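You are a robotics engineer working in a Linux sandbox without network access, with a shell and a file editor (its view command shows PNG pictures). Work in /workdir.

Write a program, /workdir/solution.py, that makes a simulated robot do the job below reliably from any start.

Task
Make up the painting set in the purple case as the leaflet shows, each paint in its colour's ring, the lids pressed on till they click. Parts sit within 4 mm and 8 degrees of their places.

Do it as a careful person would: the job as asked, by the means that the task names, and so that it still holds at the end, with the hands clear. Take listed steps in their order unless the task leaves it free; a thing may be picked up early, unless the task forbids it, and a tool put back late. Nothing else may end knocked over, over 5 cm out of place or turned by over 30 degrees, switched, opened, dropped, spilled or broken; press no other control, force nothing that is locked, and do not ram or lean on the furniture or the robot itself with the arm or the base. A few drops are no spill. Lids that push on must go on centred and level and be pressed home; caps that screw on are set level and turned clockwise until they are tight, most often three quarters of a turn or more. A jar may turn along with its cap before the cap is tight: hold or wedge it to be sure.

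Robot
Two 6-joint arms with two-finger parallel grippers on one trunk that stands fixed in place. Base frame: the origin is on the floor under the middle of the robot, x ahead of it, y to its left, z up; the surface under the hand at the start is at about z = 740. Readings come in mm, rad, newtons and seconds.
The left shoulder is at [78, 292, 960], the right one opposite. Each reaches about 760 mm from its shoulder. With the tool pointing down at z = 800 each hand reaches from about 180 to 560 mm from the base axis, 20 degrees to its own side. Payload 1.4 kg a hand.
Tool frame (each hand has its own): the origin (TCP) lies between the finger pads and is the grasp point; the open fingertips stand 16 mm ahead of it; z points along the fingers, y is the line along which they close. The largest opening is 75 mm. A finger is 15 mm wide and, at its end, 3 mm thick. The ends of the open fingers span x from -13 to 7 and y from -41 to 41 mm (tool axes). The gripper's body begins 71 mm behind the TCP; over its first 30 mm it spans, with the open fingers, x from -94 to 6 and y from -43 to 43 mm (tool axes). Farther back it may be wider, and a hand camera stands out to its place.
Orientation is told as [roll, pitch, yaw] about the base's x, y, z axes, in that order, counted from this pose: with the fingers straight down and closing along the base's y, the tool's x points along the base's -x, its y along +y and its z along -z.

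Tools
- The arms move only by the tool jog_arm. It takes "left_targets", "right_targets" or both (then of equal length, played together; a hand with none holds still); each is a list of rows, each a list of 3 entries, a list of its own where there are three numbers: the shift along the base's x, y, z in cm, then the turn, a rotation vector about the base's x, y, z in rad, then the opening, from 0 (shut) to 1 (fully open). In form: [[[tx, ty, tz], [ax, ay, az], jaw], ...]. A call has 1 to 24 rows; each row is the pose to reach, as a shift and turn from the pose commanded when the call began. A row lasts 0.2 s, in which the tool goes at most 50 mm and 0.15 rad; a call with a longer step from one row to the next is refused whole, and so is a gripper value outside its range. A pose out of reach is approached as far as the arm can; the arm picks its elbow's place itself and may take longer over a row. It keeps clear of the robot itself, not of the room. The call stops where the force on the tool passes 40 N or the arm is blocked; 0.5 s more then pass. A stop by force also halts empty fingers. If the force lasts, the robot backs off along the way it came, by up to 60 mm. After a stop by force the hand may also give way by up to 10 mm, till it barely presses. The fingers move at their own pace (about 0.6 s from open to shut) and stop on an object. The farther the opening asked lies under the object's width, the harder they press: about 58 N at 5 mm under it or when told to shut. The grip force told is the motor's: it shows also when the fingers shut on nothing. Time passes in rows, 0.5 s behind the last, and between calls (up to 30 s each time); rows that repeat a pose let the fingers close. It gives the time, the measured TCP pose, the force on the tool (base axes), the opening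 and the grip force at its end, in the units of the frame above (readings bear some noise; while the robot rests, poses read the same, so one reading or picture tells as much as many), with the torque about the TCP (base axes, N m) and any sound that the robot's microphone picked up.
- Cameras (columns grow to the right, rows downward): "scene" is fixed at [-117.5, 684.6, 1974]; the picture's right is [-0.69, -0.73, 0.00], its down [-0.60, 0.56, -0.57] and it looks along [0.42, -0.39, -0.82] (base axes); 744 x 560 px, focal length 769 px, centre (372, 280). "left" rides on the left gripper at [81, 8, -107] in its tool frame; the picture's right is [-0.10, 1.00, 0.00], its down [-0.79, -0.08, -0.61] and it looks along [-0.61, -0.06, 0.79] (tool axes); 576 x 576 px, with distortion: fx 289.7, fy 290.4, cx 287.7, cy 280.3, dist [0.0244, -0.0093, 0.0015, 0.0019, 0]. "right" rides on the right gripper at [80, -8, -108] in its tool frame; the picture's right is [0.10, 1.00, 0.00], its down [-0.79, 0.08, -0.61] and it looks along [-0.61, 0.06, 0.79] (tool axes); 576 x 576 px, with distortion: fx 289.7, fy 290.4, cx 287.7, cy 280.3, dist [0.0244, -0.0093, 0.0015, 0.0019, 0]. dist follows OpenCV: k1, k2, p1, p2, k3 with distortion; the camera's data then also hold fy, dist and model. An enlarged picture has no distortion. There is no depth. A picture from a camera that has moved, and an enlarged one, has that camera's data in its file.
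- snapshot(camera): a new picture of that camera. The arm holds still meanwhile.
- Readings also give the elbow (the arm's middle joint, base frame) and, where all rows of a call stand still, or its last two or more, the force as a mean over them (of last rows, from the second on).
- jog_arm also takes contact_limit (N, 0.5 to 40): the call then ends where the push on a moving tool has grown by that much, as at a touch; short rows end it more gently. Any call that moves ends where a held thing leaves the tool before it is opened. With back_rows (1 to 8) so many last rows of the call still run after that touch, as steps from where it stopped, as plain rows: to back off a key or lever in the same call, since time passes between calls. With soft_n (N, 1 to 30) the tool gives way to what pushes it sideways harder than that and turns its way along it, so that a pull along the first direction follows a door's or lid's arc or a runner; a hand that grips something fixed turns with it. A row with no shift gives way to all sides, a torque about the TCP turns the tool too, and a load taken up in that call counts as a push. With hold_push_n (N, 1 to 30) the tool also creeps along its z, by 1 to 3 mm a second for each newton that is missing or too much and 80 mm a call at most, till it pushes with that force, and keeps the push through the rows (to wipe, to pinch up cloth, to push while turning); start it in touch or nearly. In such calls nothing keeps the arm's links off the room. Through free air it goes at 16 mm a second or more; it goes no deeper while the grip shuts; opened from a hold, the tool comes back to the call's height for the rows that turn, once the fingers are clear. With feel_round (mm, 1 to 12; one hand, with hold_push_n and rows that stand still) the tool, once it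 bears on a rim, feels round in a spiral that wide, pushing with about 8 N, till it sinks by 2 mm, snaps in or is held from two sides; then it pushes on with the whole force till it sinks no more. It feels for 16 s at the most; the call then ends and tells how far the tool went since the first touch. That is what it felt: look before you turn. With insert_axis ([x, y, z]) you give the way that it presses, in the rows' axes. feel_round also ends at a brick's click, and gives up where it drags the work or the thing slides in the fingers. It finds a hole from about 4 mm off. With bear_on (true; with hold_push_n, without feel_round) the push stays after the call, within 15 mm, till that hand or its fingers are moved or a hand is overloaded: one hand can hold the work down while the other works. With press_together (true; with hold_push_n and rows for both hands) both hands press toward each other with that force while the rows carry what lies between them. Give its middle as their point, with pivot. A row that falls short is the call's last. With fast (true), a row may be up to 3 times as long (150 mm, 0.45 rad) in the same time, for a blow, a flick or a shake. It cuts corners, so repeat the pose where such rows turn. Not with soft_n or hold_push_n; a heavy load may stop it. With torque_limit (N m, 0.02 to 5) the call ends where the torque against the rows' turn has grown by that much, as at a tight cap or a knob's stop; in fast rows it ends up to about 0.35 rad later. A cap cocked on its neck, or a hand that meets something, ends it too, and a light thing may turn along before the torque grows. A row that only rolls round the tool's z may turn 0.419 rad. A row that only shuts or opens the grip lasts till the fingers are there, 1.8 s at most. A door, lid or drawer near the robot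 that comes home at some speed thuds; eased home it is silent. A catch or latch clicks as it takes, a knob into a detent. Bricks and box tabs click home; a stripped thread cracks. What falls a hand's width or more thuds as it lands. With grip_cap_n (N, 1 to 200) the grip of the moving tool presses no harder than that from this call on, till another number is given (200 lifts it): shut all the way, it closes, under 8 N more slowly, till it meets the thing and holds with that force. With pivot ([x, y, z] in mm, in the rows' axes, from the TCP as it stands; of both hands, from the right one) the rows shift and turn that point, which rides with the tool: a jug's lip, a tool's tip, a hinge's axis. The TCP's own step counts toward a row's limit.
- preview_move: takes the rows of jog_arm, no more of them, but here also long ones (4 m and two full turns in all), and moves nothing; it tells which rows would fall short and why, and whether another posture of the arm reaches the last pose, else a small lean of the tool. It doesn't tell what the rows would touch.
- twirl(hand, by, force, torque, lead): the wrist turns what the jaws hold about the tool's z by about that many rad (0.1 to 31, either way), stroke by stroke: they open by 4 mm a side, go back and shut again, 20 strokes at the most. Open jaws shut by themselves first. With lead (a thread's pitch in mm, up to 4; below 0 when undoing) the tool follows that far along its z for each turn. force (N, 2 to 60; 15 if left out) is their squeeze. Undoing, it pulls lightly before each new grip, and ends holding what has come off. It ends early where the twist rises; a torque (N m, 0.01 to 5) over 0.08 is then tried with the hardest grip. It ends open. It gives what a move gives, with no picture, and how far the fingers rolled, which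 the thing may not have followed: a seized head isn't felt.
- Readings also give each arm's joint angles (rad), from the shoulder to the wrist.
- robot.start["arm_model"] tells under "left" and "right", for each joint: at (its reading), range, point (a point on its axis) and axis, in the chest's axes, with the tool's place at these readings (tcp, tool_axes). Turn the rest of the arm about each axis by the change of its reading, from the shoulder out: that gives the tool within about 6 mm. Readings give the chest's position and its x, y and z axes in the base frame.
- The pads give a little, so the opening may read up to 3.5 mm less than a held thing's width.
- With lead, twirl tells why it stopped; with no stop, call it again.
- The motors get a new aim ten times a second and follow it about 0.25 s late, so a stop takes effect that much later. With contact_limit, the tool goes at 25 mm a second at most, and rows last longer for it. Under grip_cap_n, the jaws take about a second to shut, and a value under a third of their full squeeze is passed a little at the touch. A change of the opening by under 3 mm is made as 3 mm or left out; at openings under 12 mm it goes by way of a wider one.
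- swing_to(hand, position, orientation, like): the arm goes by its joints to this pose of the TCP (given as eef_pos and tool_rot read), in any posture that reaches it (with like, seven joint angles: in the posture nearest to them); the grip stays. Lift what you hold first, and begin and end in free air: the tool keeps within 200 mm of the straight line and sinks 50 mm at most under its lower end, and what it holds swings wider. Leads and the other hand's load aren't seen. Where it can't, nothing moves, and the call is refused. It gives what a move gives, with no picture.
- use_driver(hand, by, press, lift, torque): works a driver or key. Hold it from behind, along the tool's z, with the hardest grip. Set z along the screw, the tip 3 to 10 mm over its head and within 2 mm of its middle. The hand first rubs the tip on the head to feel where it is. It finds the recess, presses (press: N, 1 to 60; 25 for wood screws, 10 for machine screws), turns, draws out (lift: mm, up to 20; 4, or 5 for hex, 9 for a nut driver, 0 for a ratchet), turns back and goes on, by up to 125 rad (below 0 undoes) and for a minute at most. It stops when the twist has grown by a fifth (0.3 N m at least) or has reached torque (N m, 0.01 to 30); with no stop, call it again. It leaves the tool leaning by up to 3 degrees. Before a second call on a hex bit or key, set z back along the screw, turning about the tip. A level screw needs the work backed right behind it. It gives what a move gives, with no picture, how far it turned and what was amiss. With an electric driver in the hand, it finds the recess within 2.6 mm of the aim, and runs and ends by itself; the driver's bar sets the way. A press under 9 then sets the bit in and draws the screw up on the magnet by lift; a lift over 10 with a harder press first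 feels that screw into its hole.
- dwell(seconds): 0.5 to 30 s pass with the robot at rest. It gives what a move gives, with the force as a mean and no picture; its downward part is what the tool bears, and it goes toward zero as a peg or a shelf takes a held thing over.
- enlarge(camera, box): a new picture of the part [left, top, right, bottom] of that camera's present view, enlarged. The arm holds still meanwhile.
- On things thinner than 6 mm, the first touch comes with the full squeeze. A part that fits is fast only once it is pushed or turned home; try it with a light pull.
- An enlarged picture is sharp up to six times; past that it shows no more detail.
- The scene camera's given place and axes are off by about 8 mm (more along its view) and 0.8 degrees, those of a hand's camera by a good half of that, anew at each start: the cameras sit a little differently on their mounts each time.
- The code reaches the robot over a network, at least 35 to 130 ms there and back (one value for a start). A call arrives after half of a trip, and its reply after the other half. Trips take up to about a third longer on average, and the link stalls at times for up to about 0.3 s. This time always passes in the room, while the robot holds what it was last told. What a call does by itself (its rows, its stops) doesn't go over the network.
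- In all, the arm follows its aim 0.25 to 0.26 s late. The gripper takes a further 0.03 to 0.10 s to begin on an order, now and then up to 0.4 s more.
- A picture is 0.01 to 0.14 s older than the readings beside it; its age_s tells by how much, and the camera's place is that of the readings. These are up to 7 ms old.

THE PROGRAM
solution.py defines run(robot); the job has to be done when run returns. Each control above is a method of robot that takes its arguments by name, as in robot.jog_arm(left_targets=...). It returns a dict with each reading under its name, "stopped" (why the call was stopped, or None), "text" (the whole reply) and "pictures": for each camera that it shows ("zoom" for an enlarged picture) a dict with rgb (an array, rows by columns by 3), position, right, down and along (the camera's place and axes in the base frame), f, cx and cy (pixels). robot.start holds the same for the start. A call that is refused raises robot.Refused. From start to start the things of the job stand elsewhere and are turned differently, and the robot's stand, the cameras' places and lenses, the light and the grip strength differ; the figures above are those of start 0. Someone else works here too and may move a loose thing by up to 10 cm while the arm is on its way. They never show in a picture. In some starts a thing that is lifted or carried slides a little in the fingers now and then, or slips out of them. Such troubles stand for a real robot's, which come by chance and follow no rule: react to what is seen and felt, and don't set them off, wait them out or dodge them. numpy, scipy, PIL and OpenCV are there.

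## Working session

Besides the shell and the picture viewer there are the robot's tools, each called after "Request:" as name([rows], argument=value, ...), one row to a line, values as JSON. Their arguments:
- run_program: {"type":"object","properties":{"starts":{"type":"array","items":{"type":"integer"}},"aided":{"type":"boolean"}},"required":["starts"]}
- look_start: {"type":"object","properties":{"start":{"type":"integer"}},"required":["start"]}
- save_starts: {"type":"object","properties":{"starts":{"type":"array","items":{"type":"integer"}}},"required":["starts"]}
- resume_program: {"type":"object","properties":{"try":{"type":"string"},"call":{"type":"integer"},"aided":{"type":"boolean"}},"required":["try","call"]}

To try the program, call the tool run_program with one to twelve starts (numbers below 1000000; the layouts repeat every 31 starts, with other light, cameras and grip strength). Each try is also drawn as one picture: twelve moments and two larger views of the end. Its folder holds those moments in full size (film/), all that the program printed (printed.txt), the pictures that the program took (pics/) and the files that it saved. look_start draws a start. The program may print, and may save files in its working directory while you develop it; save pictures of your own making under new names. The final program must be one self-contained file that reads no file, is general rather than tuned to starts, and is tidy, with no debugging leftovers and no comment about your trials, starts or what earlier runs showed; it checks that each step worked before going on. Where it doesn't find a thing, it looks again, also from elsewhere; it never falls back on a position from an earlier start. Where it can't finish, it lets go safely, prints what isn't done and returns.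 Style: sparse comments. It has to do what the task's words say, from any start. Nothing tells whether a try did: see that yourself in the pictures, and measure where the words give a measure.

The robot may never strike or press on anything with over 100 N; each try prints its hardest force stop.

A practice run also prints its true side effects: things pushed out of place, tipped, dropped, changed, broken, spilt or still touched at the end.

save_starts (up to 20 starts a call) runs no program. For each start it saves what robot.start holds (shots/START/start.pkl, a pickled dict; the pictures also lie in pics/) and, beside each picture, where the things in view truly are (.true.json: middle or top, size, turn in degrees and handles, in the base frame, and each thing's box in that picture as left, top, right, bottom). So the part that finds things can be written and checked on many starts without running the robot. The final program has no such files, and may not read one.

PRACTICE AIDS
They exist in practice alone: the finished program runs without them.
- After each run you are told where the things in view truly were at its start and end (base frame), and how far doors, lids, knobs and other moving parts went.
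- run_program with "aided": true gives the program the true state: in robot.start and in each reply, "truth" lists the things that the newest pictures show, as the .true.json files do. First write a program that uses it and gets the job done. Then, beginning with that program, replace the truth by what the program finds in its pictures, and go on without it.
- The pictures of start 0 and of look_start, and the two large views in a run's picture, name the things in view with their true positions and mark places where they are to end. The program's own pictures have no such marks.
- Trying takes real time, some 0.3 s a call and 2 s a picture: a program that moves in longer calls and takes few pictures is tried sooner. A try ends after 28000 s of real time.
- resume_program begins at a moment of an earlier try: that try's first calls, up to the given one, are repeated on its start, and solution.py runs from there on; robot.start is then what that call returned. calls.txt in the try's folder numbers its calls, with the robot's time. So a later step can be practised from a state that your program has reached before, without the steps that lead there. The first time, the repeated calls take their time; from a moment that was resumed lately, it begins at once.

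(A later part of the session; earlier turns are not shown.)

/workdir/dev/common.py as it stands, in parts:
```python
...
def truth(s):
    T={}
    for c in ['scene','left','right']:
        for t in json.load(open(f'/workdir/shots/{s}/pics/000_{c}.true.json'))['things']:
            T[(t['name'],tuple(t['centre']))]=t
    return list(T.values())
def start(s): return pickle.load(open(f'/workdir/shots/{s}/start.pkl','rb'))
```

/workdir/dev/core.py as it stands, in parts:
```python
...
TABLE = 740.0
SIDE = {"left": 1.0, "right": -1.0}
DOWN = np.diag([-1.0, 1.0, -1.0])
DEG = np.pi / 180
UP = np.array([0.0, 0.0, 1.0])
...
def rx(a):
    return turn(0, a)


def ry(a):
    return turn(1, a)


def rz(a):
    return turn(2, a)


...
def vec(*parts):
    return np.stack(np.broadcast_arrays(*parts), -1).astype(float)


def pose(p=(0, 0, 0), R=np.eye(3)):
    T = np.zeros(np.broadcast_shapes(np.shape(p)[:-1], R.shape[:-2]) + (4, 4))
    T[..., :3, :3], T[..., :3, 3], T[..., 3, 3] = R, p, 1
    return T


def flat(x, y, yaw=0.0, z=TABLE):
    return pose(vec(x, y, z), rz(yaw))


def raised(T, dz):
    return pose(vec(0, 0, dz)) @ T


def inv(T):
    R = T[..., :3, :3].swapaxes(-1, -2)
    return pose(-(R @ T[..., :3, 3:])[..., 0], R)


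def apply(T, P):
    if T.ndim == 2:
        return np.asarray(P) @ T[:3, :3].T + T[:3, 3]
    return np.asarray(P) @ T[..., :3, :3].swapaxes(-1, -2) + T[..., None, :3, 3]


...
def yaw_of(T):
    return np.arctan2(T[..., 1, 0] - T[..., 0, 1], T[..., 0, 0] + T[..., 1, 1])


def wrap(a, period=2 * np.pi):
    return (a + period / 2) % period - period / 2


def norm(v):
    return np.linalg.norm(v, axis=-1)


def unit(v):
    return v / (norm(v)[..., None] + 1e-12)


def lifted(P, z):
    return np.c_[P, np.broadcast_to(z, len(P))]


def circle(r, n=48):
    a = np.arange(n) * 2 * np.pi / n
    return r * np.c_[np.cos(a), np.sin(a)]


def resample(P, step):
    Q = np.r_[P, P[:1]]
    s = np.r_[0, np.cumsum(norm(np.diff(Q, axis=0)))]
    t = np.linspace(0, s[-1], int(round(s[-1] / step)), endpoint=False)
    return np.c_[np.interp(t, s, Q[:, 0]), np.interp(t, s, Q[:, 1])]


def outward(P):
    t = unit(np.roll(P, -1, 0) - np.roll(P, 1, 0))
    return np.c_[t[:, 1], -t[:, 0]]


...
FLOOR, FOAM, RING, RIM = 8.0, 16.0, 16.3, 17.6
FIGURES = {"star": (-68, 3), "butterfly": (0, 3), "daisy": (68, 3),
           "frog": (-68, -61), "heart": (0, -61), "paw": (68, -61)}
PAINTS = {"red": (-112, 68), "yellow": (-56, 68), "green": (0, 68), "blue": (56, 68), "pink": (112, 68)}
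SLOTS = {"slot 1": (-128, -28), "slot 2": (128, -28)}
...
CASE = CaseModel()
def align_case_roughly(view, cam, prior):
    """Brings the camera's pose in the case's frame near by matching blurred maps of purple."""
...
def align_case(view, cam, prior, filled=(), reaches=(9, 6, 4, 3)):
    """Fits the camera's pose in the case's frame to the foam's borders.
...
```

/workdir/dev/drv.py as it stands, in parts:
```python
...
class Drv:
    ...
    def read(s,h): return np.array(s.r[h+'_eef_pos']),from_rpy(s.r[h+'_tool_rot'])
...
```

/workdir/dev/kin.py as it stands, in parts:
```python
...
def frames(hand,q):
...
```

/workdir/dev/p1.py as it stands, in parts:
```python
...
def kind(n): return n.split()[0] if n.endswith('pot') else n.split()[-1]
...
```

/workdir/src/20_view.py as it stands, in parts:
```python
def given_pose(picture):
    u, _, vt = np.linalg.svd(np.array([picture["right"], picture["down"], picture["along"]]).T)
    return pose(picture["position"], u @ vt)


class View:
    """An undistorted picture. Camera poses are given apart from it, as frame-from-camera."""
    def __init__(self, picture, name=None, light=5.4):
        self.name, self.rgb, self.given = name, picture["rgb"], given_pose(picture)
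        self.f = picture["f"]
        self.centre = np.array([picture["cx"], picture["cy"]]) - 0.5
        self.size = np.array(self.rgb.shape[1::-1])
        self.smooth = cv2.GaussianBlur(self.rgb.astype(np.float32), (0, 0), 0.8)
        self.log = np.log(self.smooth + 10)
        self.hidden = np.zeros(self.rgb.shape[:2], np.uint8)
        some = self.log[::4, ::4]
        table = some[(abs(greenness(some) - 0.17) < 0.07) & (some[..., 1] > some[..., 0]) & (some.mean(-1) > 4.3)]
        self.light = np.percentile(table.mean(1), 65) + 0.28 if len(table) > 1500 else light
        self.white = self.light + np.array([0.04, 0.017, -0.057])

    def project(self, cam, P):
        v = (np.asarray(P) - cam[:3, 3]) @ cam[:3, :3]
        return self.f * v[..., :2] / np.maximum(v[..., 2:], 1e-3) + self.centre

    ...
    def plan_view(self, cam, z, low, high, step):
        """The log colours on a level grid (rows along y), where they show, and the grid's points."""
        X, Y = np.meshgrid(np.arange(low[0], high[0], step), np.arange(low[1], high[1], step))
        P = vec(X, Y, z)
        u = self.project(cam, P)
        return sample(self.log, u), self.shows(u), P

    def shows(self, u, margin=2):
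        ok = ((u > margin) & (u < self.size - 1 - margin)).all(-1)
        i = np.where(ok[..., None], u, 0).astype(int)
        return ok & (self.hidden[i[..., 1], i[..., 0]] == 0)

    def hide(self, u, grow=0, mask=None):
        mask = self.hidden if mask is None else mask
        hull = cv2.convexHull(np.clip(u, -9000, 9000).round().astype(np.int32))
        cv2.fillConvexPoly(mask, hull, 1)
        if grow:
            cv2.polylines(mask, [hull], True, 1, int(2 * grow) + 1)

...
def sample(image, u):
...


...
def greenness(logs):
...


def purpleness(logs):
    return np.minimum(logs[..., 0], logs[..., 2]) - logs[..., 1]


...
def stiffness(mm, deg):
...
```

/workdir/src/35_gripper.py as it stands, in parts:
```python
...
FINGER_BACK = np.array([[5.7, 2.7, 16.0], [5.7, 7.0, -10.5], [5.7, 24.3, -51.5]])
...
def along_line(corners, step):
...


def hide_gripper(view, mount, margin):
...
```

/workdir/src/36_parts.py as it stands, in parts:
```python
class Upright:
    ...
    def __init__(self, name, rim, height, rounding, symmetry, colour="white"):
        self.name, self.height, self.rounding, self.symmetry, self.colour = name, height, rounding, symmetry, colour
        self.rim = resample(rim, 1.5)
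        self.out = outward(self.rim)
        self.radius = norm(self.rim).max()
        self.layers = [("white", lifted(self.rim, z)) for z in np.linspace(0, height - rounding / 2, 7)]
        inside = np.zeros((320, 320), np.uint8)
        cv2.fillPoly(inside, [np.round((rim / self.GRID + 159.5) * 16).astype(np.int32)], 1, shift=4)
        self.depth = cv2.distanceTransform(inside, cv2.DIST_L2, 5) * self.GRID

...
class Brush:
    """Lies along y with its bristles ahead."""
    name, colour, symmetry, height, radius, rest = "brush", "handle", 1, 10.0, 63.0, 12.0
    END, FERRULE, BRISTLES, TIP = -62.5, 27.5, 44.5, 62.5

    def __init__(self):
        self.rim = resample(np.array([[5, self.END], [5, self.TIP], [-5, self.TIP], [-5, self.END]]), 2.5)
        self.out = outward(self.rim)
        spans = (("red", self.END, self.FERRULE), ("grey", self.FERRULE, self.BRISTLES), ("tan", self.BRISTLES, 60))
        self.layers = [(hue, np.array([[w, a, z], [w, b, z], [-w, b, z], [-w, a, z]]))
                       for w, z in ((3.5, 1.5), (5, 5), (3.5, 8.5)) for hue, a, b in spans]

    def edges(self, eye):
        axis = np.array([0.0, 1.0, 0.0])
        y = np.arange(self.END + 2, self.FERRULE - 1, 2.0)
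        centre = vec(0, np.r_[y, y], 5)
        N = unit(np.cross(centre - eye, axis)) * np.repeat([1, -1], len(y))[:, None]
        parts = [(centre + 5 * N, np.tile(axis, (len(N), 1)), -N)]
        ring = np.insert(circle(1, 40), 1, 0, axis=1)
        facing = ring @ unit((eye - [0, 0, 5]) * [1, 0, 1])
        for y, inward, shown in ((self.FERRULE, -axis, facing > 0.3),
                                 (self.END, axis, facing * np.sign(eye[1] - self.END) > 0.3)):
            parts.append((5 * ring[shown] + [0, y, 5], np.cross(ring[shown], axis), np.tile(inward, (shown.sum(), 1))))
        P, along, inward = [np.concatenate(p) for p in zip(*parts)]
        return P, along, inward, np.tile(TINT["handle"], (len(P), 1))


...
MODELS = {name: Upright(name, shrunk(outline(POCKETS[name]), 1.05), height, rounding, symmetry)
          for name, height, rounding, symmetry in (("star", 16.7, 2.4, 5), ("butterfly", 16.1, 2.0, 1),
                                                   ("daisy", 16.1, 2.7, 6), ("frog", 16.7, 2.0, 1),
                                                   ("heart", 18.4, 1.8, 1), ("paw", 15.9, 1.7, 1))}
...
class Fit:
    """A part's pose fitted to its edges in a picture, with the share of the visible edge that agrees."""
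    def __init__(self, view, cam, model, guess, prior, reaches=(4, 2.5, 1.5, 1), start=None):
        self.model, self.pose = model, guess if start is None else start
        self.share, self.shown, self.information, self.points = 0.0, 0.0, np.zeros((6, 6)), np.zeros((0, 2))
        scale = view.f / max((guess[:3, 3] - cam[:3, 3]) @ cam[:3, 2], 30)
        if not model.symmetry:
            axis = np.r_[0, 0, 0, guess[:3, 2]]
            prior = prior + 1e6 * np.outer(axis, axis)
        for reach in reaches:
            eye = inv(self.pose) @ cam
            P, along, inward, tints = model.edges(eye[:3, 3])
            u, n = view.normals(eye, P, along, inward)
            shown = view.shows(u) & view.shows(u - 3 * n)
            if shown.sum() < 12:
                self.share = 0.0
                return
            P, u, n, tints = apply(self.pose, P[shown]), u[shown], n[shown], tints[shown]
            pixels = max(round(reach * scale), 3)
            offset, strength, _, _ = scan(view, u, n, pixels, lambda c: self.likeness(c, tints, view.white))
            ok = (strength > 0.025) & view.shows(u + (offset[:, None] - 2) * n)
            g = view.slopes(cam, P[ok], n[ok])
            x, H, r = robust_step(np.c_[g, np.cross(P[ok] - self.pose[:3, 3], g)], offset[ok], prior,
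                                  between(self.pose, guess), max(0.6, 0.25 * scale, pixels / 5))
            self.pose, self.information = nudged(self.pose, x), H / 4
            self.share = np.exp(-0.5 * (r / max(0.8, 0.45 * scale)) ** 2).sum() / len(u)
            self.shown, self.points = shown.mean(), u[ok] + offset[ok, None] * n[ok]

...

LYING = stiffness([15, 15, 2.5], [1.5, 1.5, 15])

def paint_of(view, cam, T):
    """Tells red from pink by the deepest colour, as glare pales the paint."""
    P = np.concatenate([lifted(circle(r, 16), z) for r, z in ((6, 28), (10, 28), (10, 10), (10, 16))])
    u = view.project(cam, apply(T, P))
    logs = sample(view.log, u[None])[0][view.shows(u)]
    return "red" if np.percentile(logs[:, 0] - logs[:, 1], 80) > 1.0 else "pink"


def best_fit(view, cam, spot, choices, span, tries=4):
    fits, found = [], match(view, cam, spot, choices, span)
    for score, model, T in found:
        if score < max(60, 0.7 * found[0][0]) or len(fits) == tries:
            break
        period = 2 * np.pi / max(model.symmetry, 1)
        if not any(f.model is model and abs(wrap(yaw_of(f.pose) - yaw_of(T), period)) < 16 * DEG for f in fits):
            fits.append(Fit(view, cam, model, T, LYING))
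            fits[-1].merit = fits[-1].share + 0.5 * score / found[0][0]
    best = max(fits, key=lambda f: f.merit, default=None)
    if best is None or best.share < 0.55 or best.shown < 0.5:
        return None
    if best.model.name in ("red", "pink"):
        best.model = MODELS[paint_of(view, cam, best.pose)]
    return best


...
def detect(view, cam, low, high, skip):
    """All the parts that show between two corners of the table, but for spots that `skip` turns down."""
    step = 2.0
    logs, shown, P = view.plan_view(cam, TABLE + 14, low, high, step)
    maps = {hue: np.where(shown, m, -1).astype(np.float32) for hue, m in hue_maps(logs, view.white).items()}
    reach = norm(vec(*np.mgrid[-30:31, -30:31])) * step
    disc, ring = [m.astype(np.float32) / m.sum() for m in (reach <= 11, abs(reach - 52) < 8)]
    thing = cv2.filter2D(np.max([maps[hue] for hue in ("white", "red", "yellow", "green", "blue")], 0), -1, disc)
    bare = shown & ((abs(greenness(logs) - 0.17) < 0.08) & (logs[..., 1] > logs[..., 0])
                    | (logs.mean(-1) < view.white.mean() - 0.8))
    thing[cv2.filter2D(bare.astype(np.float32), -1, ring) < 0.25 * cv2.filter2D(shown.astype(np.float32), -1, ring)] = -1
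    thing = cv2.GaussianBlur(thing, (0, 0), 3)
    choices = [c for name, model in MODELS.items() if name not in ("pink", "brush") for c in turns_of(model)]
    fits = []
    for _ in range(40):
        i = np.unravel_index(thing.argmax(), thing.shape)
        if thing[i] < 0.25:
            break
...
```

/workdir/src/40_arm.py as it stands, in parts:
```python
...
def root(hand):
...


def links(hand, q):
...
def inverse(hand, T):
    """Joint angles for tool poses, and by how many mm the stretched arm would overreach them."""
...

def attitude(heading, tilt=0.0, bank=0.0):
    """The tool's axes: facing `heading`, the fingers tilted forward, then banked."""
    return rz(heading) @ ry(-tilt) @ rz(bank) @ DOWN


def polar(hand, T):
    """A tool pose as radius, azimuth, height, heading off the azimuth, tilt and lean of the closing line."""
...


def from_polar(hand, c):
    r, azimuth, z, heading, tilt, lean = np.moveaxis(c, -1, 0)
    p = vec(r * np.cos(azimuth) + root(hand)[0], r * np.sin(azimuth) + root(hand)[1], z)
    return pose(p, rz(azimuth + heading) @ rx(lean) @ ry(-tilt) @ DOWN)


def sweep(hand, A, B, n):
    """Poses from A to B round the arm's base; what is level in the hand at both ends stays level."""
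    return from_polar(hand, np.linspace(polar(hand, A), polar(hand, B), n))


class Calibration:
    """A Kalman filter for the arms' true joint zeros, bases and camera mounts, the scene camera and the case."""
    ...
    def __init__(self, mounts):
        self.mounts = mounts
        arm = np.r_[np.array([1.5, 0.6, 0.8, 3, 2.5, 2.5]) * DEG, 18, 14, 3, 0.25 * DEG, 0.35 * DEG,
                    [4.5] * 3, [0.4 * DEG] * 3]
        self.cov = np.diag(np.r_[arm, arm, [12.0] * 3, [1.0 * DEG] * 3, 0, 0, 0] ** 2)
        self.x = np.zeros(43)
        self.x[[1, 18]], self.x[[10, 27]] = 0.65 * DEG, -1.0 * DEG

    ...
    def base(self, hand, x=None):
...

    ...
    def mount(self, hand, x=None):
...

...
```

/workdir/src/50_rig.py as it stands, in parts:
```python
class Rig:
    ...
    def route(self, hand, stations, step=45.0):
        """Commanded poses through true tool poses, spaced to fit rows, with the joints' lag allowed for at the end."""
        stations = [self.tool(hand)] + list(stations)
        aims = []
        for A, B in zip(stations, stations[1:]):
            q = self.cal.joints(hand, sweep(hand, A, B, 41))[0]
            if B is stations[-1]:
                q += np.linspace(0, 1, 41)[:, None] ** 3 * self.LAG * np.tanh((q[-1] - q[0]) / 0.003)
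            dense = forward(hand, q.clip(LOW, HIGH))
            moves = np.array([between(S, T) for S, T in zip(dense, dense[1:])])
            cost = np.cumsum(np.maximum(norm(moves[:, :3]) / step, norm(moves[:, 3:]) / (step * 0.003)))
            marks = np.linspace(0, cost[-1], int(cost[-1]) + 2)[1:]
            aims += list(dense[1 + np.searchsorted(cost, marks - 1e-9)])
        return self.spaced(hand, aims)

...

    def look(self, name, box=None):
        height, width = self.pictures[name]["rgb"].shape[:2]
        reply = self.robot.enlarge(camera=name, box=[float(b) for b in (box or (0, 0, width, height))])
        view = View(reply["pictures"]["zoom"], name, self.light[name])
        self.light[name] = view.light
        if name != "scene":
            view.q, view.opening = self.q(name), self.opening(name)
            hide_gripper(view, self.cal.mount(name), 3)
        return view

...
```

View /tmp/m.png

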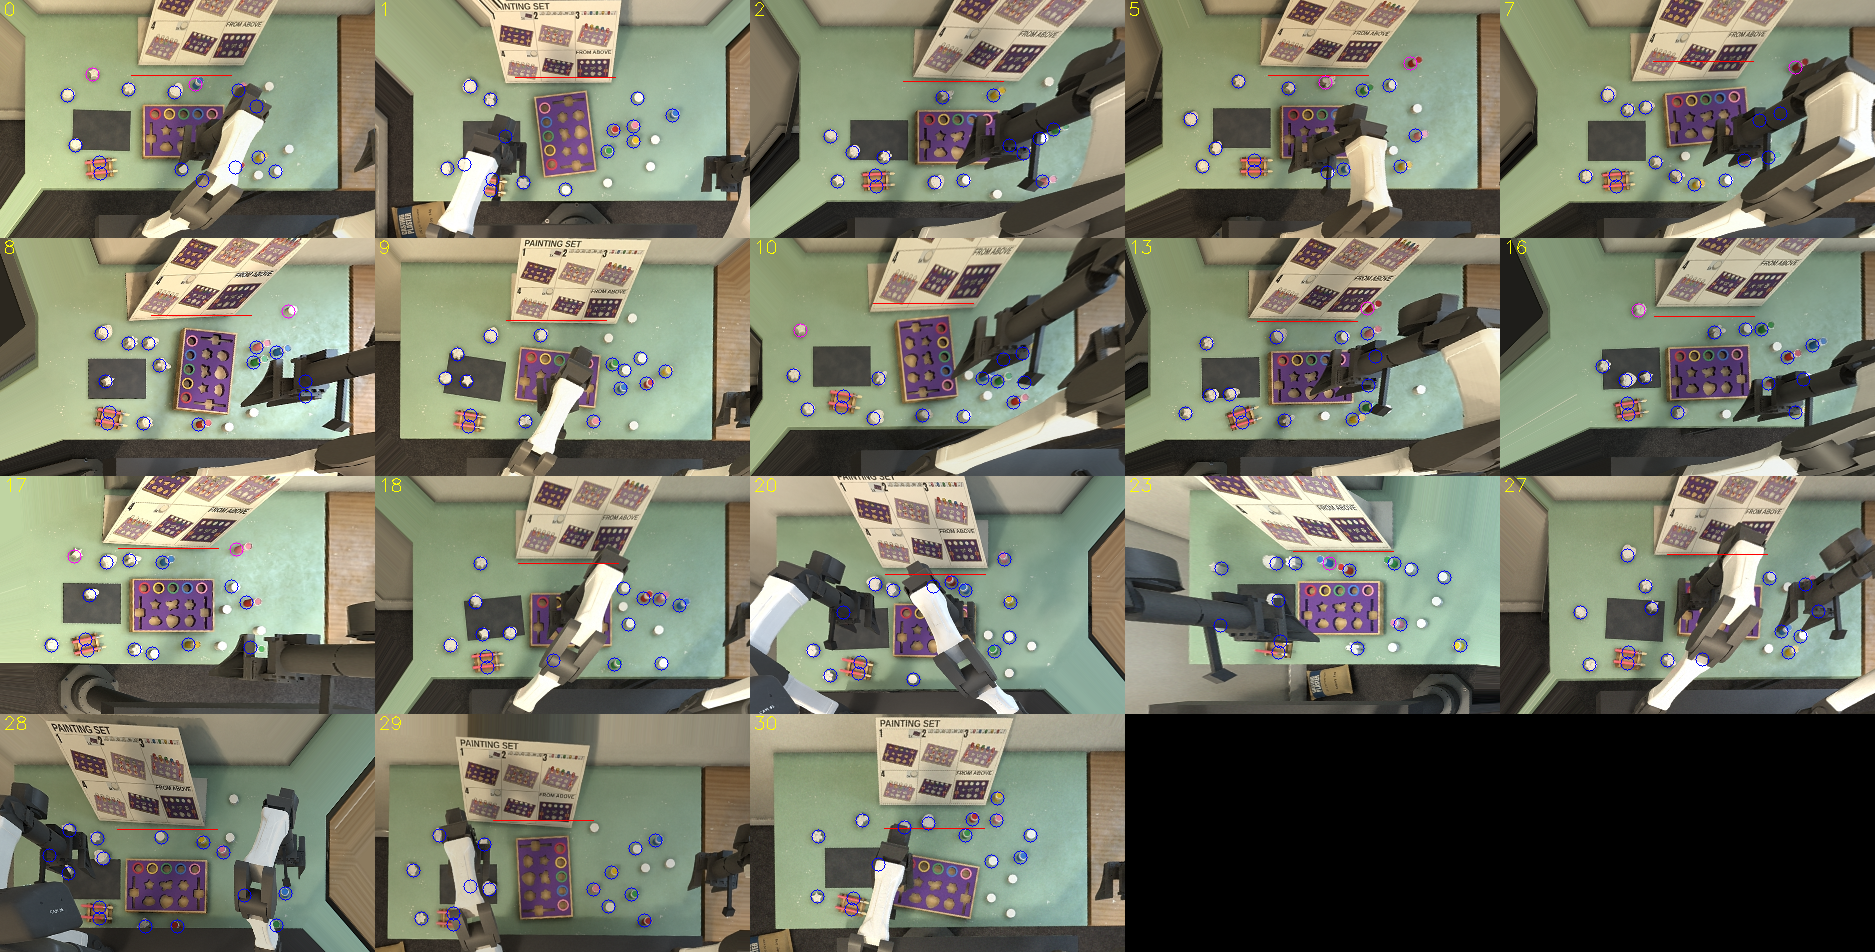

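```bash
cd /workdir && python3 - <<'EOF'
s=open('src/36_parts.py').read()
a=s.index('    P = np.concatenate([lifted(circle(r, 16), z)'); b=s.index('def best_fit')
s=s[:a]+'''    side = 15 * unit((cam[:3, 3] - T[:3, 3]) * [1, 1, 0])
    depth = 0
    for P in (lifted(circle(7, 12), 28), np.array([rz(a) @ side + z * UP for a in (-0.5, 0, 0.5) for z in (8, 12, 16)])):
        u = view.project(cam, T[:3, 3] + P)
        logs = sample(view.log, u[None])[0]
        depth = max(depth, np.median((logs[:, 0] - logs[:, 1]) * view.shows(u)))
    return "red" if depth > 0.92 else "pink"


'''+s[b:]
s=s.replace("fits.append(Fit(view, cam, model, T, LYING))","fits.append(Fit(view, cam, model, T, FAR_OFF if view.name == \"scene\" else LYING))")
s=s.replace("LYING = stiffness([15, 15, 2.5], [1.5, 1.5, 15])","LYING = stiffness([15, 15, 3], [1.5, 1.5, 15])\nFAR_OFF = stiffness([15, 15, 0.1], [0.5, 0.5, 15])")
s=s.replace("best.share < 0.55","best.share < 0.6")
s=s.replace('''            axis = np.r_[0, 0, 0, guess[:3, 2]]
''','''            axis = np.r_[0, 0, 0, guess[:3, 2]]
''').replace('''        if not model.symmetry:
            axis = np.r_[0, 0, 0, guess[:3, 2]]''','''        if model.spin:
            axis = np.r_[0, 0, 0, guess[:3, model.spin]]''')
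s=s.replace("        self.rim = resample(rim, 1.5)\n","        self.spin = 0 if symmetry else 2\n        self.rim = resample(rim, 1.5)\n")
s=s.replace('name, colour, symmetry, height, radius, rest = "brush", "handle", 1, 10.0, 63.0, 12.0','name, symmetry, spin, height, radius, rest = "brush", 1, 1, 10.0, 63.0, 12.0')
s=s.replace('''    bare = shown & ((abs(greenness(logs) - 0.17) < 0.08) & (logs[..., 1] > logs[..., 0])
                    | (logs.mean(-1) < view.white.mean() - 0.8))''','''    bare = shown & (table_green(logs) | (logs.mean(-1) < view.light - 0.8))''')
open('src/36_parts.py','w').write(s)
s=open('src/20_view.py').read()
s=s.replace("table = some[(abs(greenness(some) - 0.17) < 0.07) & (some[..., 1] > some[..., 0]) & (some.mean(-1) > 4.3)]","table = some[table_green(some) & (some.mean(-1) > 4.3)]")
s=s.replace('''def purpleness''','''def table_green(logs):
    return (abs(greenness(logs) - 0.18) < 0.09) & (logs[..., 1] > logs[..., 0])


def purpleness''')
open('src/20_view.py','w').write(s)
s=open('src/40_arm.py').read()
s=s.replace("np.array([1.5, 0.6, 0.8, 3, 2.5, 2.5]) * DEG, 18, 14, 3,","np.array([1.8, 0.6, 0.8, 3, 2.5, 2.5]) * DEG, 24, 22, 3,")
s=s.replace('''    """Poses from A to B round the arm's base; what is level in the hand at both ends stays level."""
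    return from_polar(hand, np.linspace(polar(hand, A), polar(hand, B), n))''','''    """Poses from A to B, straight but for keeping off the arm's base; what is level at both ends stays level."""
    c = np.linspace(polar(hand, A), polar(hand, B), n)
    d = np.linspace(A[:2, 3], B[:2, 3], n) - root(hand)[:2]
    c[:, 0], c[:, 1] = np.maximum(norm(d), min(c[0, 0], c[-1, 0], 400)), np.arctan2(d[:, 1], d[:, 0])
    return from_polar(hand, c)''')
s=s.replace('''def attitude(heading, tilt=0.0, bank=0.0):
    """The tool's axes: facing `heading`, the fingers tilted forward, then banked."""
    return rz(heading) @ ry(-tilt) @ rz(bank) @ DOWN''','''def attitude(heading, tilt=0.0, lean=0.0):
    """The tool's axes: facing `heading`, the closing line leaning, the fingers tilted forward about it."""
    return rz(heading) @ rx(lean) @ ry(-tilt) @ DOWN''').replace("pose(p, rz(azimuth + heading) @ rx(lean) @ ry(-tilt) @ DOWN)","pose(p, attitude(azimuth + heading, tilt, lean))")
open('src/40_arm.py','w').write(s)
s=open('src/50_rig.py').read()
s=s.replace('''            aims += list(dense[1 + np.searchsorted(cost, marks - 1e-9)])
''','''            aims += aims[-1:] + list(dense[1 + np.searchsorted(cost, marks - 1e-9)])
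''')
s=s.replace('''            hide_gripper(view, self.cal.mount(name), 3)
''','''            hide_gripper(view, self.cal.mount(name), margin)
        for hand in SIDE:
            if hand != name and (name == "scene" or not self.parked[hand]):
                hide_arm(view, self.cal.camera(view), self.cal.base(hand) @ np.array(links(hand, self.q(hand))))
''').replace("def look(self, name, box=None):","def look(self, name, box=None, margin=1.5):")
open('src/50_rig.py','w').write(s)
open('src/35_gripper.py','a').write('''

def hide_arm(view, cam, frames):
    ball = np.r_[np.eye(3), -np.eye(3), unit(np.indices((2, 2, 2)).reshape(3, -1).T - 0.5)]
    joints = list(frames[:5, :3, 3]) + list(apply(frames[5], [[-44, 0, -70], [0, 0, -20]]))
    for A, B in zip(joints, joints[1:]):
        P = np.r_[A + 55 * ball, B + 55 * ball]
        if ((P - cam[:3, 3]) @ cam[:3, 2]).min() > 30:
            view.hide(view.project(cam, P))


def hand_points(mount):
    """Points on the hand's outside, and for each the way it goes along y as the fingers open."""
    finger = [along_line(line, step) for line, step in (
        (np.r_[FINGER_BACK, [[5.7, 28, -64]]], 6), (np.array([[5.7, 0, 16.3], [5.7, 0, -40]]), 8),
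        (np.array([[5.7, 2.7, 16.3], [-7, 2.7, 16.3], [-19, 5, 2.5], [-72, 20, -56]]), 6),
        (np.array([[5.7, 0, 16.3], [-7, 0, 16.3], [-19, 0, 2.5], [-72, 2, -56]]), 8))]
    finger = np.concatenate(finger)
    body = [along_line(np.array([[x, -45, z], [x, 45, z]]), 15) for x, z in ((7, -56), (7, -100), (-94, -71))]
    body.append(np.array([[-85, y, z] for y in (-35, 35) for z in (-120, -180, -240)]))
    camera = [apply(mount, along_line(np.array([[-14, -10, z], [14, -10, z]]), 7)) for z in (1, -10, -22)]
    camera.append(apply(mount, [[x, 12, z] for x in (-14, 14) for z in (1, -22)]))
    fixed = np.concatenate(body + camera)
    return (np.r_[finger, finger * [1, -1, 1], fixed],
            np.r_[np.ones(len(finger)), -np.ones(len(finger)), np.zeros(len(fixed))])
''')
EOF
cat > src/55_world.py <<'EOF'


class Part:
    def __init__(self, model, T):
        self.model, self.pose = model, T
        self.place = None

    @property
    def xy(self):
        return self.pose[:2, 3]


def level(T):
    return flat(*T[:2, 3], yaw_of(T), T[2, 3])


def rectangle(x0, x1, y0, y1):
    return np.array([[x0, y0, 0], [x1, y0, 0], [x1, y1, 0], [x0, y1, 0]], float)


def disc(radius):
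    n = int(radius)
    return (norm(vec(*np.mgrid[-n:n + 1, -n:n + 1])) <= radius).astype(np.uint8)


class World:
    """The table as seen so far: its bare places, the leaflet, the brushes' rest and the parts."""
    LOW, HIGH, CELL = np.array([0.0, -800.0]), np.array([1100.0, 900.0]), 2.0

    def __init__(self, cal):
        self.cal, self.parts, self.rests, self.leaflet = cal, [], [], None
        self.grid = vec(*np.meshgrid(*[np.arange(a, b, self.CELL) for a, b in zip(self.LOW, self.HIGH)]))
        self.seen, self.green, self.pale, self.dark = np.zeros((4,) + self.grid.shape[:2], bool)

    def cell(self, P):
        return (P[..., :2] - self.LOW) / self.CELL

    def on_case(self, P, margin=0.0):
        case = self.cal.case()
        return (abs((P[..., :2] - case[:2, 3]) @ case[:2, :2]) < [160 + margin, 104 + margin]).all(-1)

    def behind_leaflet(self, P):
        if self.leaflet is None:
            return np.full(P.shape[:-1], -1.0)
        Q = (P[..., :2] - self.leaflet[:2, 3]) @ self.leaflet[:2, :2]
        return np.where(abs(Q[..., 1]) < 225, Q[..., 0], -1.0)

    def chart(self, view, cam):
        logs, shown, P = view.plan_view(cam, TABLE, self.LOW, self.HIGH, self.CELL)
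        shown &= norm(P[..., :2] - cam[:2, 3]) < 2.2 * (cam[2, 3] - TABLE)
        light, plain = logs.mean(-1) - view.light, abs(greenness(logs) - 0.02) < 0.065
        self.seen |= shown
        self.green |= shown & table_green(logs)
        self.pale |= shown & plain & (light > -0.7)
        self.dark |= shown & plain & (light < -0.8)

    def find_leaflet(self):
        """Its foot is the long border between the table and paper behind the case."""
        side = (self.pale & ~self.green).astype(np.float32)[::2, ::2] - self.green[::2, ::2]
        P = self.grid[::2, ::2]
        d = P - self.cal.case()[:2, 3]
        allowed = (d[..., 0] > 120) & (d[..., 0] < 420) & (abs(d[..., 1]) < 160)
        best = 0.45
        for yaw in np.arange(-14, 15, 2) * DEG:
            Q = vec(*np.meshgrid(np.arange(-80, 81, 4), np.arange(-216, 217, 4))) @ rz(yaw)[:2, :2]
            template = (np.sign(Q[..., 0]) * (abs(Q) < [18, 205]).all(-1)).astype(np.float32)
            score = cv2.filter2D(side, -1, template / abs(template).sum()) * allowed
            if score.max() > best:
                best, self.leaflet = score.max(), flat(*P.reshape(-1, 2)[score.argmax()], yaw)

    def heights(self, without=None):
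        """How high things stand over the table, cell by cell."""
        H = 3 * cv2.morphologyEx((self.dark & ~self.green).astype(np.float32), cv2.MORPH_OPEN, disc(8))
        H = np.maximum(H, (3.5 * self.behind_leaflet(self.grid)).clip(0, 320).astype(np.float32))

        def draw(T, P, height):
            cv2.fillPoly(H, [np.round(self.cell(apply(T, P)) * 8).astype(np.int32)], float(height), shift=3)

        for T in self.rests:
            draw(T, rectangle(-22, 22, -45, 51), 5)
            draw(T, rectangle(-22, 22, -40, -26), 14)
            draw(T, rectangle(-22, 22, 28, 42), 14)
        case = self.cal.case()
        draw(case, rectangle(-160, 160, -104, 104), RIM)
        draw(case, rectangle(-153, 153, -97, 97), FOAM)
        for slot in SLOTS:
            draw(case, lifted(CASE.holes[slot], 0), FLOOR)
        for part in sorted(self.parts, key=lambda p: self.pose_of(p)[2, 3] + p.model.height):
            if part is not without:
                T = self.pose_of(part)
                draw(T, lifted(part.model.rim, 0), T[2, 3] - TABLE + part.model.height + 1)
        return H

    def pose_of(self, part):
        return self.cal.case() @ home(part.model, part.place) if part.place else part.pose

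    def clearance(self, H, P):
        """The least height of each set of points over the map H."""
        i = self.cell(P).round().astype(int)
        under = H[i[..., 1].clip(0, H.shape[0] - 1), i[..., 0].clip(0, H.shape[1] - 1)]
        return (P[..., 2] - TABLE - under).min(-1)

    def bare_spots(self, H, radius):
        bare = cv2.morphologyEx(self.green.astype(np.uint8), cv2.MORPH_CLOSE, disc(16)) & (H == 0)
        room = cv2.distanceTransform(bare.astype(np.uint8), cv2.DIST_L2, 5)[::5, ::5] * self.CELL
        P = self.grid[::5, ::5]
        room[(P[..., 0] > 660) | (abs(P[..., 1]) > 600)] = 0
        spots = []
        while room.max() > radius:
            spots.append(P.reshape(-1, 2)[np.minimum(room, radius + 35).argmax()])
            room[norm(P - spots[-1]) < 45] = 0
        return np.reshape(spots, (-1, 2))

    def loose(self, name=None):
        return [p for p in self.parts if not p.place and name in (None, p.model.name)]

    def missing(self, name):
        return COUNTS.get(name, 1) - sum(p.model.name == name for p in self.parts)

    def absorb(self, fit):
        """Takes a sighting as the known part nearest to it, or as a new one."""
        T, name = level(fit.pose), fit.model.name
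        here = [p for p in self.loose() if norm(p.xy - T[:2, 3]) < (30 if p.model is fit.model else 20)]
        same = [p for p in here if p.model is fit.model]
        if not same and self.missing(name) <= 0:
            if name in COUNTS or fit.share < 0.7 or not self.loose(name):
                return None
            same = self.loose(name)
        part = same[0] if same else Part(fit.model, T)
        part.pose = T
        self.parts = [p for p in self.parts if p not in here and p is not part] + [part]
        return part


COUNTS = {"lid": len(PAINTS), "brush": len(SLOTS)}
LID_ON = FLOOR + 20.5


def home(model, place):
    """Where a part ends, in the case's frame."""
    return flat(*{**FIGURES, **PAINTS, **SLOTS}[place], 0, LID_ON if model.name == "lid" else FLOOR)
EOF
cat > src/57_plan.py <<'EOF'


HEADINGS = np.arange(36) * 10 * DEG
TILTS = np.array([0, 10, 19, 27, 34, 40, 45, 49, 52, 55, 58]) * DEG
PAD = resample(np.array([[5.7, 16.3], [-6.5, 16.3], [-46, -27.5], [5.7, -27.5]]), 0.5)


def pad_span(tilt, height):
    """From the TCP: the pad's lowest level, and how far back and ahead it reaches within `height` above that."""
    Q = np.insert(PAD, 1, 0, axis=1) @ attitude(0, tilt).T
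    low = Q[:, 2].min()
    x = Q[Q[:, 2] <= low + height, 0]
    return low, x.min(), x.max()


def pinch(P, N, back, ahead):
    """For pads from x = back to ahead closing along y: the middle, the width and how askew the contacts push."""
    inside = (P[:, 0] > back) & (P[:, 0] < ahead)
    if inside.sum() < 8:
        return 0.0, 0.0, np.pi
    P, N = P[inside], N[inside]
    touch = [s * P[:, 1] > (s * P[:, 1]).max() - 0.35 for s in (1, -1)]
    width, (a, b) = np.ptp(P[:, 1]), [P[t, 0] for t in touch]
    skew = np.arctan2(max(a.min() - b.max(), b.min() - a.max(), 0), width)
    slope = max(np.arcsin(max(N[t, 0].min(), -N[t, 0].max(), 0)) for t in touch)
    return (P[:, 1].max() + P[:, 1].min()) / 2, width, max(skew, 0.7 * slope)


class Grasps:
    """The ways to hold a part, as arrays; `pose` is the tool in the part's frame.

    Those not marked `firm` hold it high and near its edge, only to bring it within reach."""

    def __init__(self, model):
        rows = list(self.of_brush() if model.name == "brush" else self.of_upright(model))
        self.pose, self.heading, self.tilt, self.width, self.opening, self.cost, self.firm = map(np.array, zip(*rows))
        if model.name == "brush":
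            self.twins = pose((0, 0, 5)) @ pose(R=ry(np.arange(-6, 7) * 12 * DEG)) @ pose((0, 0, -5))
        else:
            n = model.symmetry or len(HEADINGS)
            self.twins = flat(0, 0, np.arange(n) * 2 * np.pi / n, 0)

    @staticmethod
    def of_brush():
        for i in (9, 27):
            for j, tilt in enumerate(TILTS[:8]):
                low, back, ahead = pad_span(tilt, 4)
                for lean in np.arange(-3, 4) * 12 * DEG:
                    G = pose((0, 0, 5), rz(HEADINGS[i]) @ rx(lean)) @ pose((-(back + ahead) / 2, 0, -4 - low),
                                                                          attitude(0, tilt))
                    yield G, i, j, 10.0, 24.0, (lean / 0.5) ** 2, True

    @staticmethod
    def of_upright(model):
        levels = {"lid": (2.8, 5.0)}.get(model.name, (12.0, 21.0) if model.name in PAINTS else (5.5, 9.0))
        rim = resample(model.rim, 0.5)
        shifts = (0, 3, -3, 6, -6) if model.symmetry else (0,)
        for j, tilt in enumerate(TILTS):
            for firm, foot in zip((True, False), levels):
                if not firm and tilt < 44 * DEG:
                    continue
                low, back, ahead = pad_span(tilt, min(model.height - 1.5 - foot, 9))
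                _, far_back, far_ahead = pad_span(tilt, model.height + 2 - foot)
                middle, half = (back + ahead) / 2, (ahead - back) / 2
                for i, heading in enumerate(HEADINGS):
                    P, N = rim @ rz(heading)[:2, :2], outward(rim) @ rz(heading)[:2, :2]
                    options = []
                    for shift in shifts if firm else (-5, -9, -13) if model.symmetry else (-3,):
                        pinches = [pinch(P, N, shift + e - half, shift + e + half) for e in (0, -1.5, 1.5)]
                        askew = np.mean([p[2] for p in pinches])
                        options.append(((askew / (13 * DEG)) ** 2 + (shift / 6) ** 2 * firm, shift, *pinches[0][:2]))
                    for cost, shift, y, width in [min(options)] if firm else options:
                        x = shift - middle
                        swept = P[(P[:, 0] > x + far_back - 3) & (P[:, 0] < x + far_ahead + 3), 1]
                        if cost < 4:
                            yield (pose(R=rz(heading)) @ pose((x, y, foot - low), attitude(0, tilt)), i, j, width,
                                   min(2 * abs(swept - y).max() + 13, 75), cost + 4 * (not firm), firm)


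class Move:
    """One pick and place: `grasp` is the tool in the part's frame; `goal` is a pose in the case or on the table."""

    def __init__(self, hand, grasps, i, goal, place, cost):
        self.hand, self.goal, self.place, self.cost = hand, goal, place, cost
        self.grasp, self.width, self.opening = grasps.pose[i], grasps.width[i], grasps.opening[i]


class Planner:
    def __init__(self, world):
        self.world, self.cal = world, world.cal
        self.grasps = {}

    def points(self, hand, T, opening):
        P, side = hand_points(self.cal.mount(hand))
        return apply(T, P) + (np.asarray(opening)[..., None] * side / 2)[..., None] * T[..., None, :3, 1]

    def maps(self, part):
        H = self.world.heights(part)
        return H, cv2.dilate(H, disc(1.5)), cv2.dilate(H, disc(4))

    def strain(self, hand, T, opening, maps, least=0.7):
        """The cost of standing at tool poses: infinite out of reach or in collision."""
        shape, T = T.shape[:-2], T.reshape(-1, 4, 4)
        opening, cost = np.broadcast_to(opening, shape).ravel(), np.full(len(T), np.inf)
        q, spare = inverse(hand, inv(self.cal.base(hand)) @ T)
        i = np.flatnonzero((spare > 0.5) & (q > LOW - 0.15).all(1) & (q < HIGH + 0.15).all(1))
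        both = np.array([self.cal.joints(hand, raised(T[i], dz))[0] for dz in (0, 50)])
        room = np.delete(np.minimum(both - LOW, HIGH - both), 2, axis=2).min((0, 2), initial=9)
        ok = (room > 0.02) & (both[0, :, 2] > LOW[2]) & (both[0, :, 2] < 2.6)
        i, room = i[ok], room[ok]
        for k in range(0, len(i), 2000):
            some = i[k:k + 2000]
            P = self.points(hand, T[some], opening[some])
            tight, wide = [self.world.clearance(H, P) for H in maps[1:]]
            cost[some] = np.where(tight < least, np.inf, 2.0 * (wide < 0) + (2 - tight).clip(0))
        tilt = np.arccos((-T[i, 2, 2]).clip(-1, 1))
        cost[i] += (tilt / 0.75) ** 4 + 4 * (1 - room / 0.25).clip(0) ** 2 + 3 * (1 - spare[i] / 20).clip(0) ** 2
        return cost.reshape(shape)

    def plan(self, part, places, busy=None, least=0.7):
        """The first move of the cheapest way into one of the places, by way of the table where need be."""
        model, case, maps = part.model, self.cal.case(), self.maps(part)
        if model.name not in self.grasps:
            self.grasps[model.name] = Grasps(model)
        g = self.grasps[model.name]
        goals = np.concatenate([home(model, place) @ g.twins for place in places])
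        take, leave, target = {}, {}, {}
        for hand in SIDE:
            take[hand] = self.strain(hand, part.pose @ g.pose, g.opening, maps, least) + g.cost + 1.5 * (hand != busy)
            kinds = np.flatnonzero(g.firm & ((g.heading == 0) | bool(model.symmetry)))
            T = raised(case @ goals, short_of_home(model))[:, None] @ g.pose[kinds]
            cost = 2 * self.strain(hand, T, g.width[kinds] + RELEASE, maps, least)
            leave[hand], target[hand] = np.full(len(g.pose), np.inf), np.zeros((len(g.pose), 2), int)
            if model.symmetry:
                leave[hand][kinds], target[hand][kinds, 0] = cost.min(0), cost.argmin(0)
            else:
                for n, k in enumerate(kinds):
                    alike = g.firm & (g.tilt == g.tilt[k])
                    leave[hand][alike], target[hand][alike, 0] = cost[:, n].min(), cost[:, n].argmin()
                    target[hand][alike, 1] = g.heading[alike]
        moves = []
        for hand in SIDE:
            i = (take[hand] + leave[hand]).argmin()
            k, back = target[hand][i]
            moves.append(Move(hand, g, i, goals[k] @ flat(0, 0, -HEADINGS[back], 0), places[k // len(g.twins)],
                              take[hand][i] + leave[hand][i]))
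        if min(m.cost for m in moves) > STOPOVER:
            moves += self.by_table(model, g, maps, take, leave)
        best = min(moves, key=lambda m: m.cost)
        return best if np.isfinite(best.cost) else None

    def by_table(self, model, g, maps, take, leave):
        spots = self.world.bare_spots(maps[0], model.radius + 12)
        if not len(spots):
            return []
        turned = (np.arange(len(HEADINGS))[:, None] + g.heading) % len(HEADINGS)
        costs = {}
        for hand in SIDE:
            table = np.full((len(spots), len(HEADINGS), len(TILTS), 2), np.inf, np.float32)
            for j, firm in set(zip(g.tilt, g.firm)):
                alike = np.flatnonzero((g.tilt == j) & (g.firm == firm))
                i = alike[g.cost[alike].argmin()]
                T = flat(spots[:, :1], spots[:, 1:], HEADINGS - HEADINGS[g.heading[i]]) @ g.pose[i]
                table[:, :, j, int(firm)] = self.strain(hand, T, g.opening[alike].max(), maps)
            costs[hand] = table[:, turned, g.tilt, g.firm.astype(int)]
        to_go = dict(leave)
        for _ in range(3):
            onward = np.min([(costs[h] + to_go[h] + g.cost).min(2) for h in SIDE], 0) + STOPOVER
            via = {h: (costs[h] + onward[..., None]).reshape(-1, len(g.pose)) for h in SIDE}
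            to_go = {h: np.minimum(leave[h], via[h].min(0)) for h in SIDE}
        moves = []
        for hand in SIDE:
            total = take[hand] + via[hand].min(0)
            i = total.argmin()
            spot, k = divmod(via[hand][:, i].argmin(), len(HEADINGS))
            moves.append(Move(hand, g, i, flat(*spots[spot], HEADINGS[k]), None, total[i]))
        return moves


STOPOVER = 9.0
RELEASE = 7.0


def short_of_home(model):
    """How far above its end a part is let go, so that the fingers stay off the case."""
    return 4.0 if model.name in FIGURES else 3.0 if model.name == "brush" else 0.0
EOF
python3 dev/build.py
cat > dev/q1.py <<'EOF'
import sys,time; sys.path.insert(0,'dev')
from p1 import *; from common import *
def mk(s):
    st=start(s); rd=lambda h:pose(st[h+'_eef_pos'],Rotation.from_euler('xyz',st[h+'_tool_rot']).as_matrix()@DOWN)
    cal=Calibration({h:inv(rd(h))@given_pose(st['pictures'][h]) for h in SIDE}); TR=truth(s); t=TR[0]; cal.x[40:]=*t['centre'][:2],t['yaw']*DEG
    W=World(cal); v=View(st['pictures']['scene'],'scene'); case=cal.case()
    eye=align_case_roughly(v,inv(case)@v.given,stiffness(15,1.5)); eye=align_case(v,eye,stiffness(10,1),reaches=(4,3,2))[0]
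    W.chart(v,case@eye); W.find_leaflet()
    x0=min(t['centre'][0] for t in TR)-45; W.green[:]=(W.grid[...,0]>x0)&(abs(W.grid[...,1]-60)<640); W.dark[:]=0
    for t in TR[1:]:
        m=MODELS[kind(t['name'])]; yaw=t['yaw']*DEG
        if m.name=='brush': yaw=np.pi+wrap(yaw-np.pi,np.pi)
        p=Part(m,flat(*t['centre'][:2],yaw,t['foot_top_z'][0])); W.parts.append(p)
        if m.name=='brush': W.rests.append(p.pose)
    return W
if __name__=='__main__':
  G={}
  for s in map(int,sys.argv[1:]):
    W=mk(s); P=Planner(W); P.grasps=G; t0=time.time(); out=[]; hand=None
    for name in list(FIGURES)+['brush']+list(PAINTS)+['lid']:
        for p in W.loose(name):
            txt=name[:4]+':'
            for k in range(4):
                places=[q for q in (SLOTS if name=='brush' else PAINTS if name=='lid' else [name]) if not any(o.place==q and o.model is p.model for o in W.parts)]
                m=P.plan(p,places,hand)
                if m is None: txt+='FAIL'; break
                hand=m.hand; txt+=f"{hand[0]}{polar(hand,m.grasp)[4]/DEG:.0f}"+(f"({m.cost:.0f})" if k==0 else '')
                if m.place: p.place=m.place; break
                p.pose=m.goal
            out.append(txt)
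    print(s,'L' if W.leaflet is not None else '-',round(time.time()-t0),' '.join(out),flush=True)
EOF
python3 dev/q1.py 6 0 5 7 21
```

```text
6 L 4 star:l34(4) butt:l34(3) dais:l0(1) frog:l19(1) hear:l0(1) paw:l0(1) brus:l0(0) brus:l10(0) red:l40(2) yell:l34(1) gree:r34(3) blue:r19(0) pink:r0(0) lid:r0(4) lid:r34(5)
0 L 3 star:l55(11) butt:l0(1) dais:l40(3) frog:l40(4) hear:l40(4) paw:l10(1) brus:l0(0) brus:l19(1) red:l19(0) yell:l40(2) gree:r40(4) blue:FAIL pink:r40(2) lid:r34(1) lid:r27(4)
5 L 2 star:l40(6) butt:FAIL dais:l45(5) frog:l0(1) hear:l27(1) paw:l0(1) brus:l0(0) brus:l27(1) red:FAIL yell:r40(5) gree:r40(2) blue:r27(1) pink:r27(0) lid:r49(6) lid:r27(4)
7 L 3 star:l27(3) butt:r27(4) dais:l40(5) frog:l27(1) hear:l34(11)l19 paw:l34(2) brus:l10(0) brus:l0(11)r19 red:r58(23)l34 yell:l40(2) gree:l45(5) blue:r40(4) pink:r34(1) lid:r34(5) lid:r40(6)
21 L 1 star:l19(3) butt:l10(1) dais:l0(1) frog:l0(1) hear:l0(1) paw:l0(1) brus:l0(0) brus:l19(1) red:l34(1) yell:r19(2) gree:r0(0) blue:r0(0) pink:r0(0) lid:r0(4) lid:r0(4)
```

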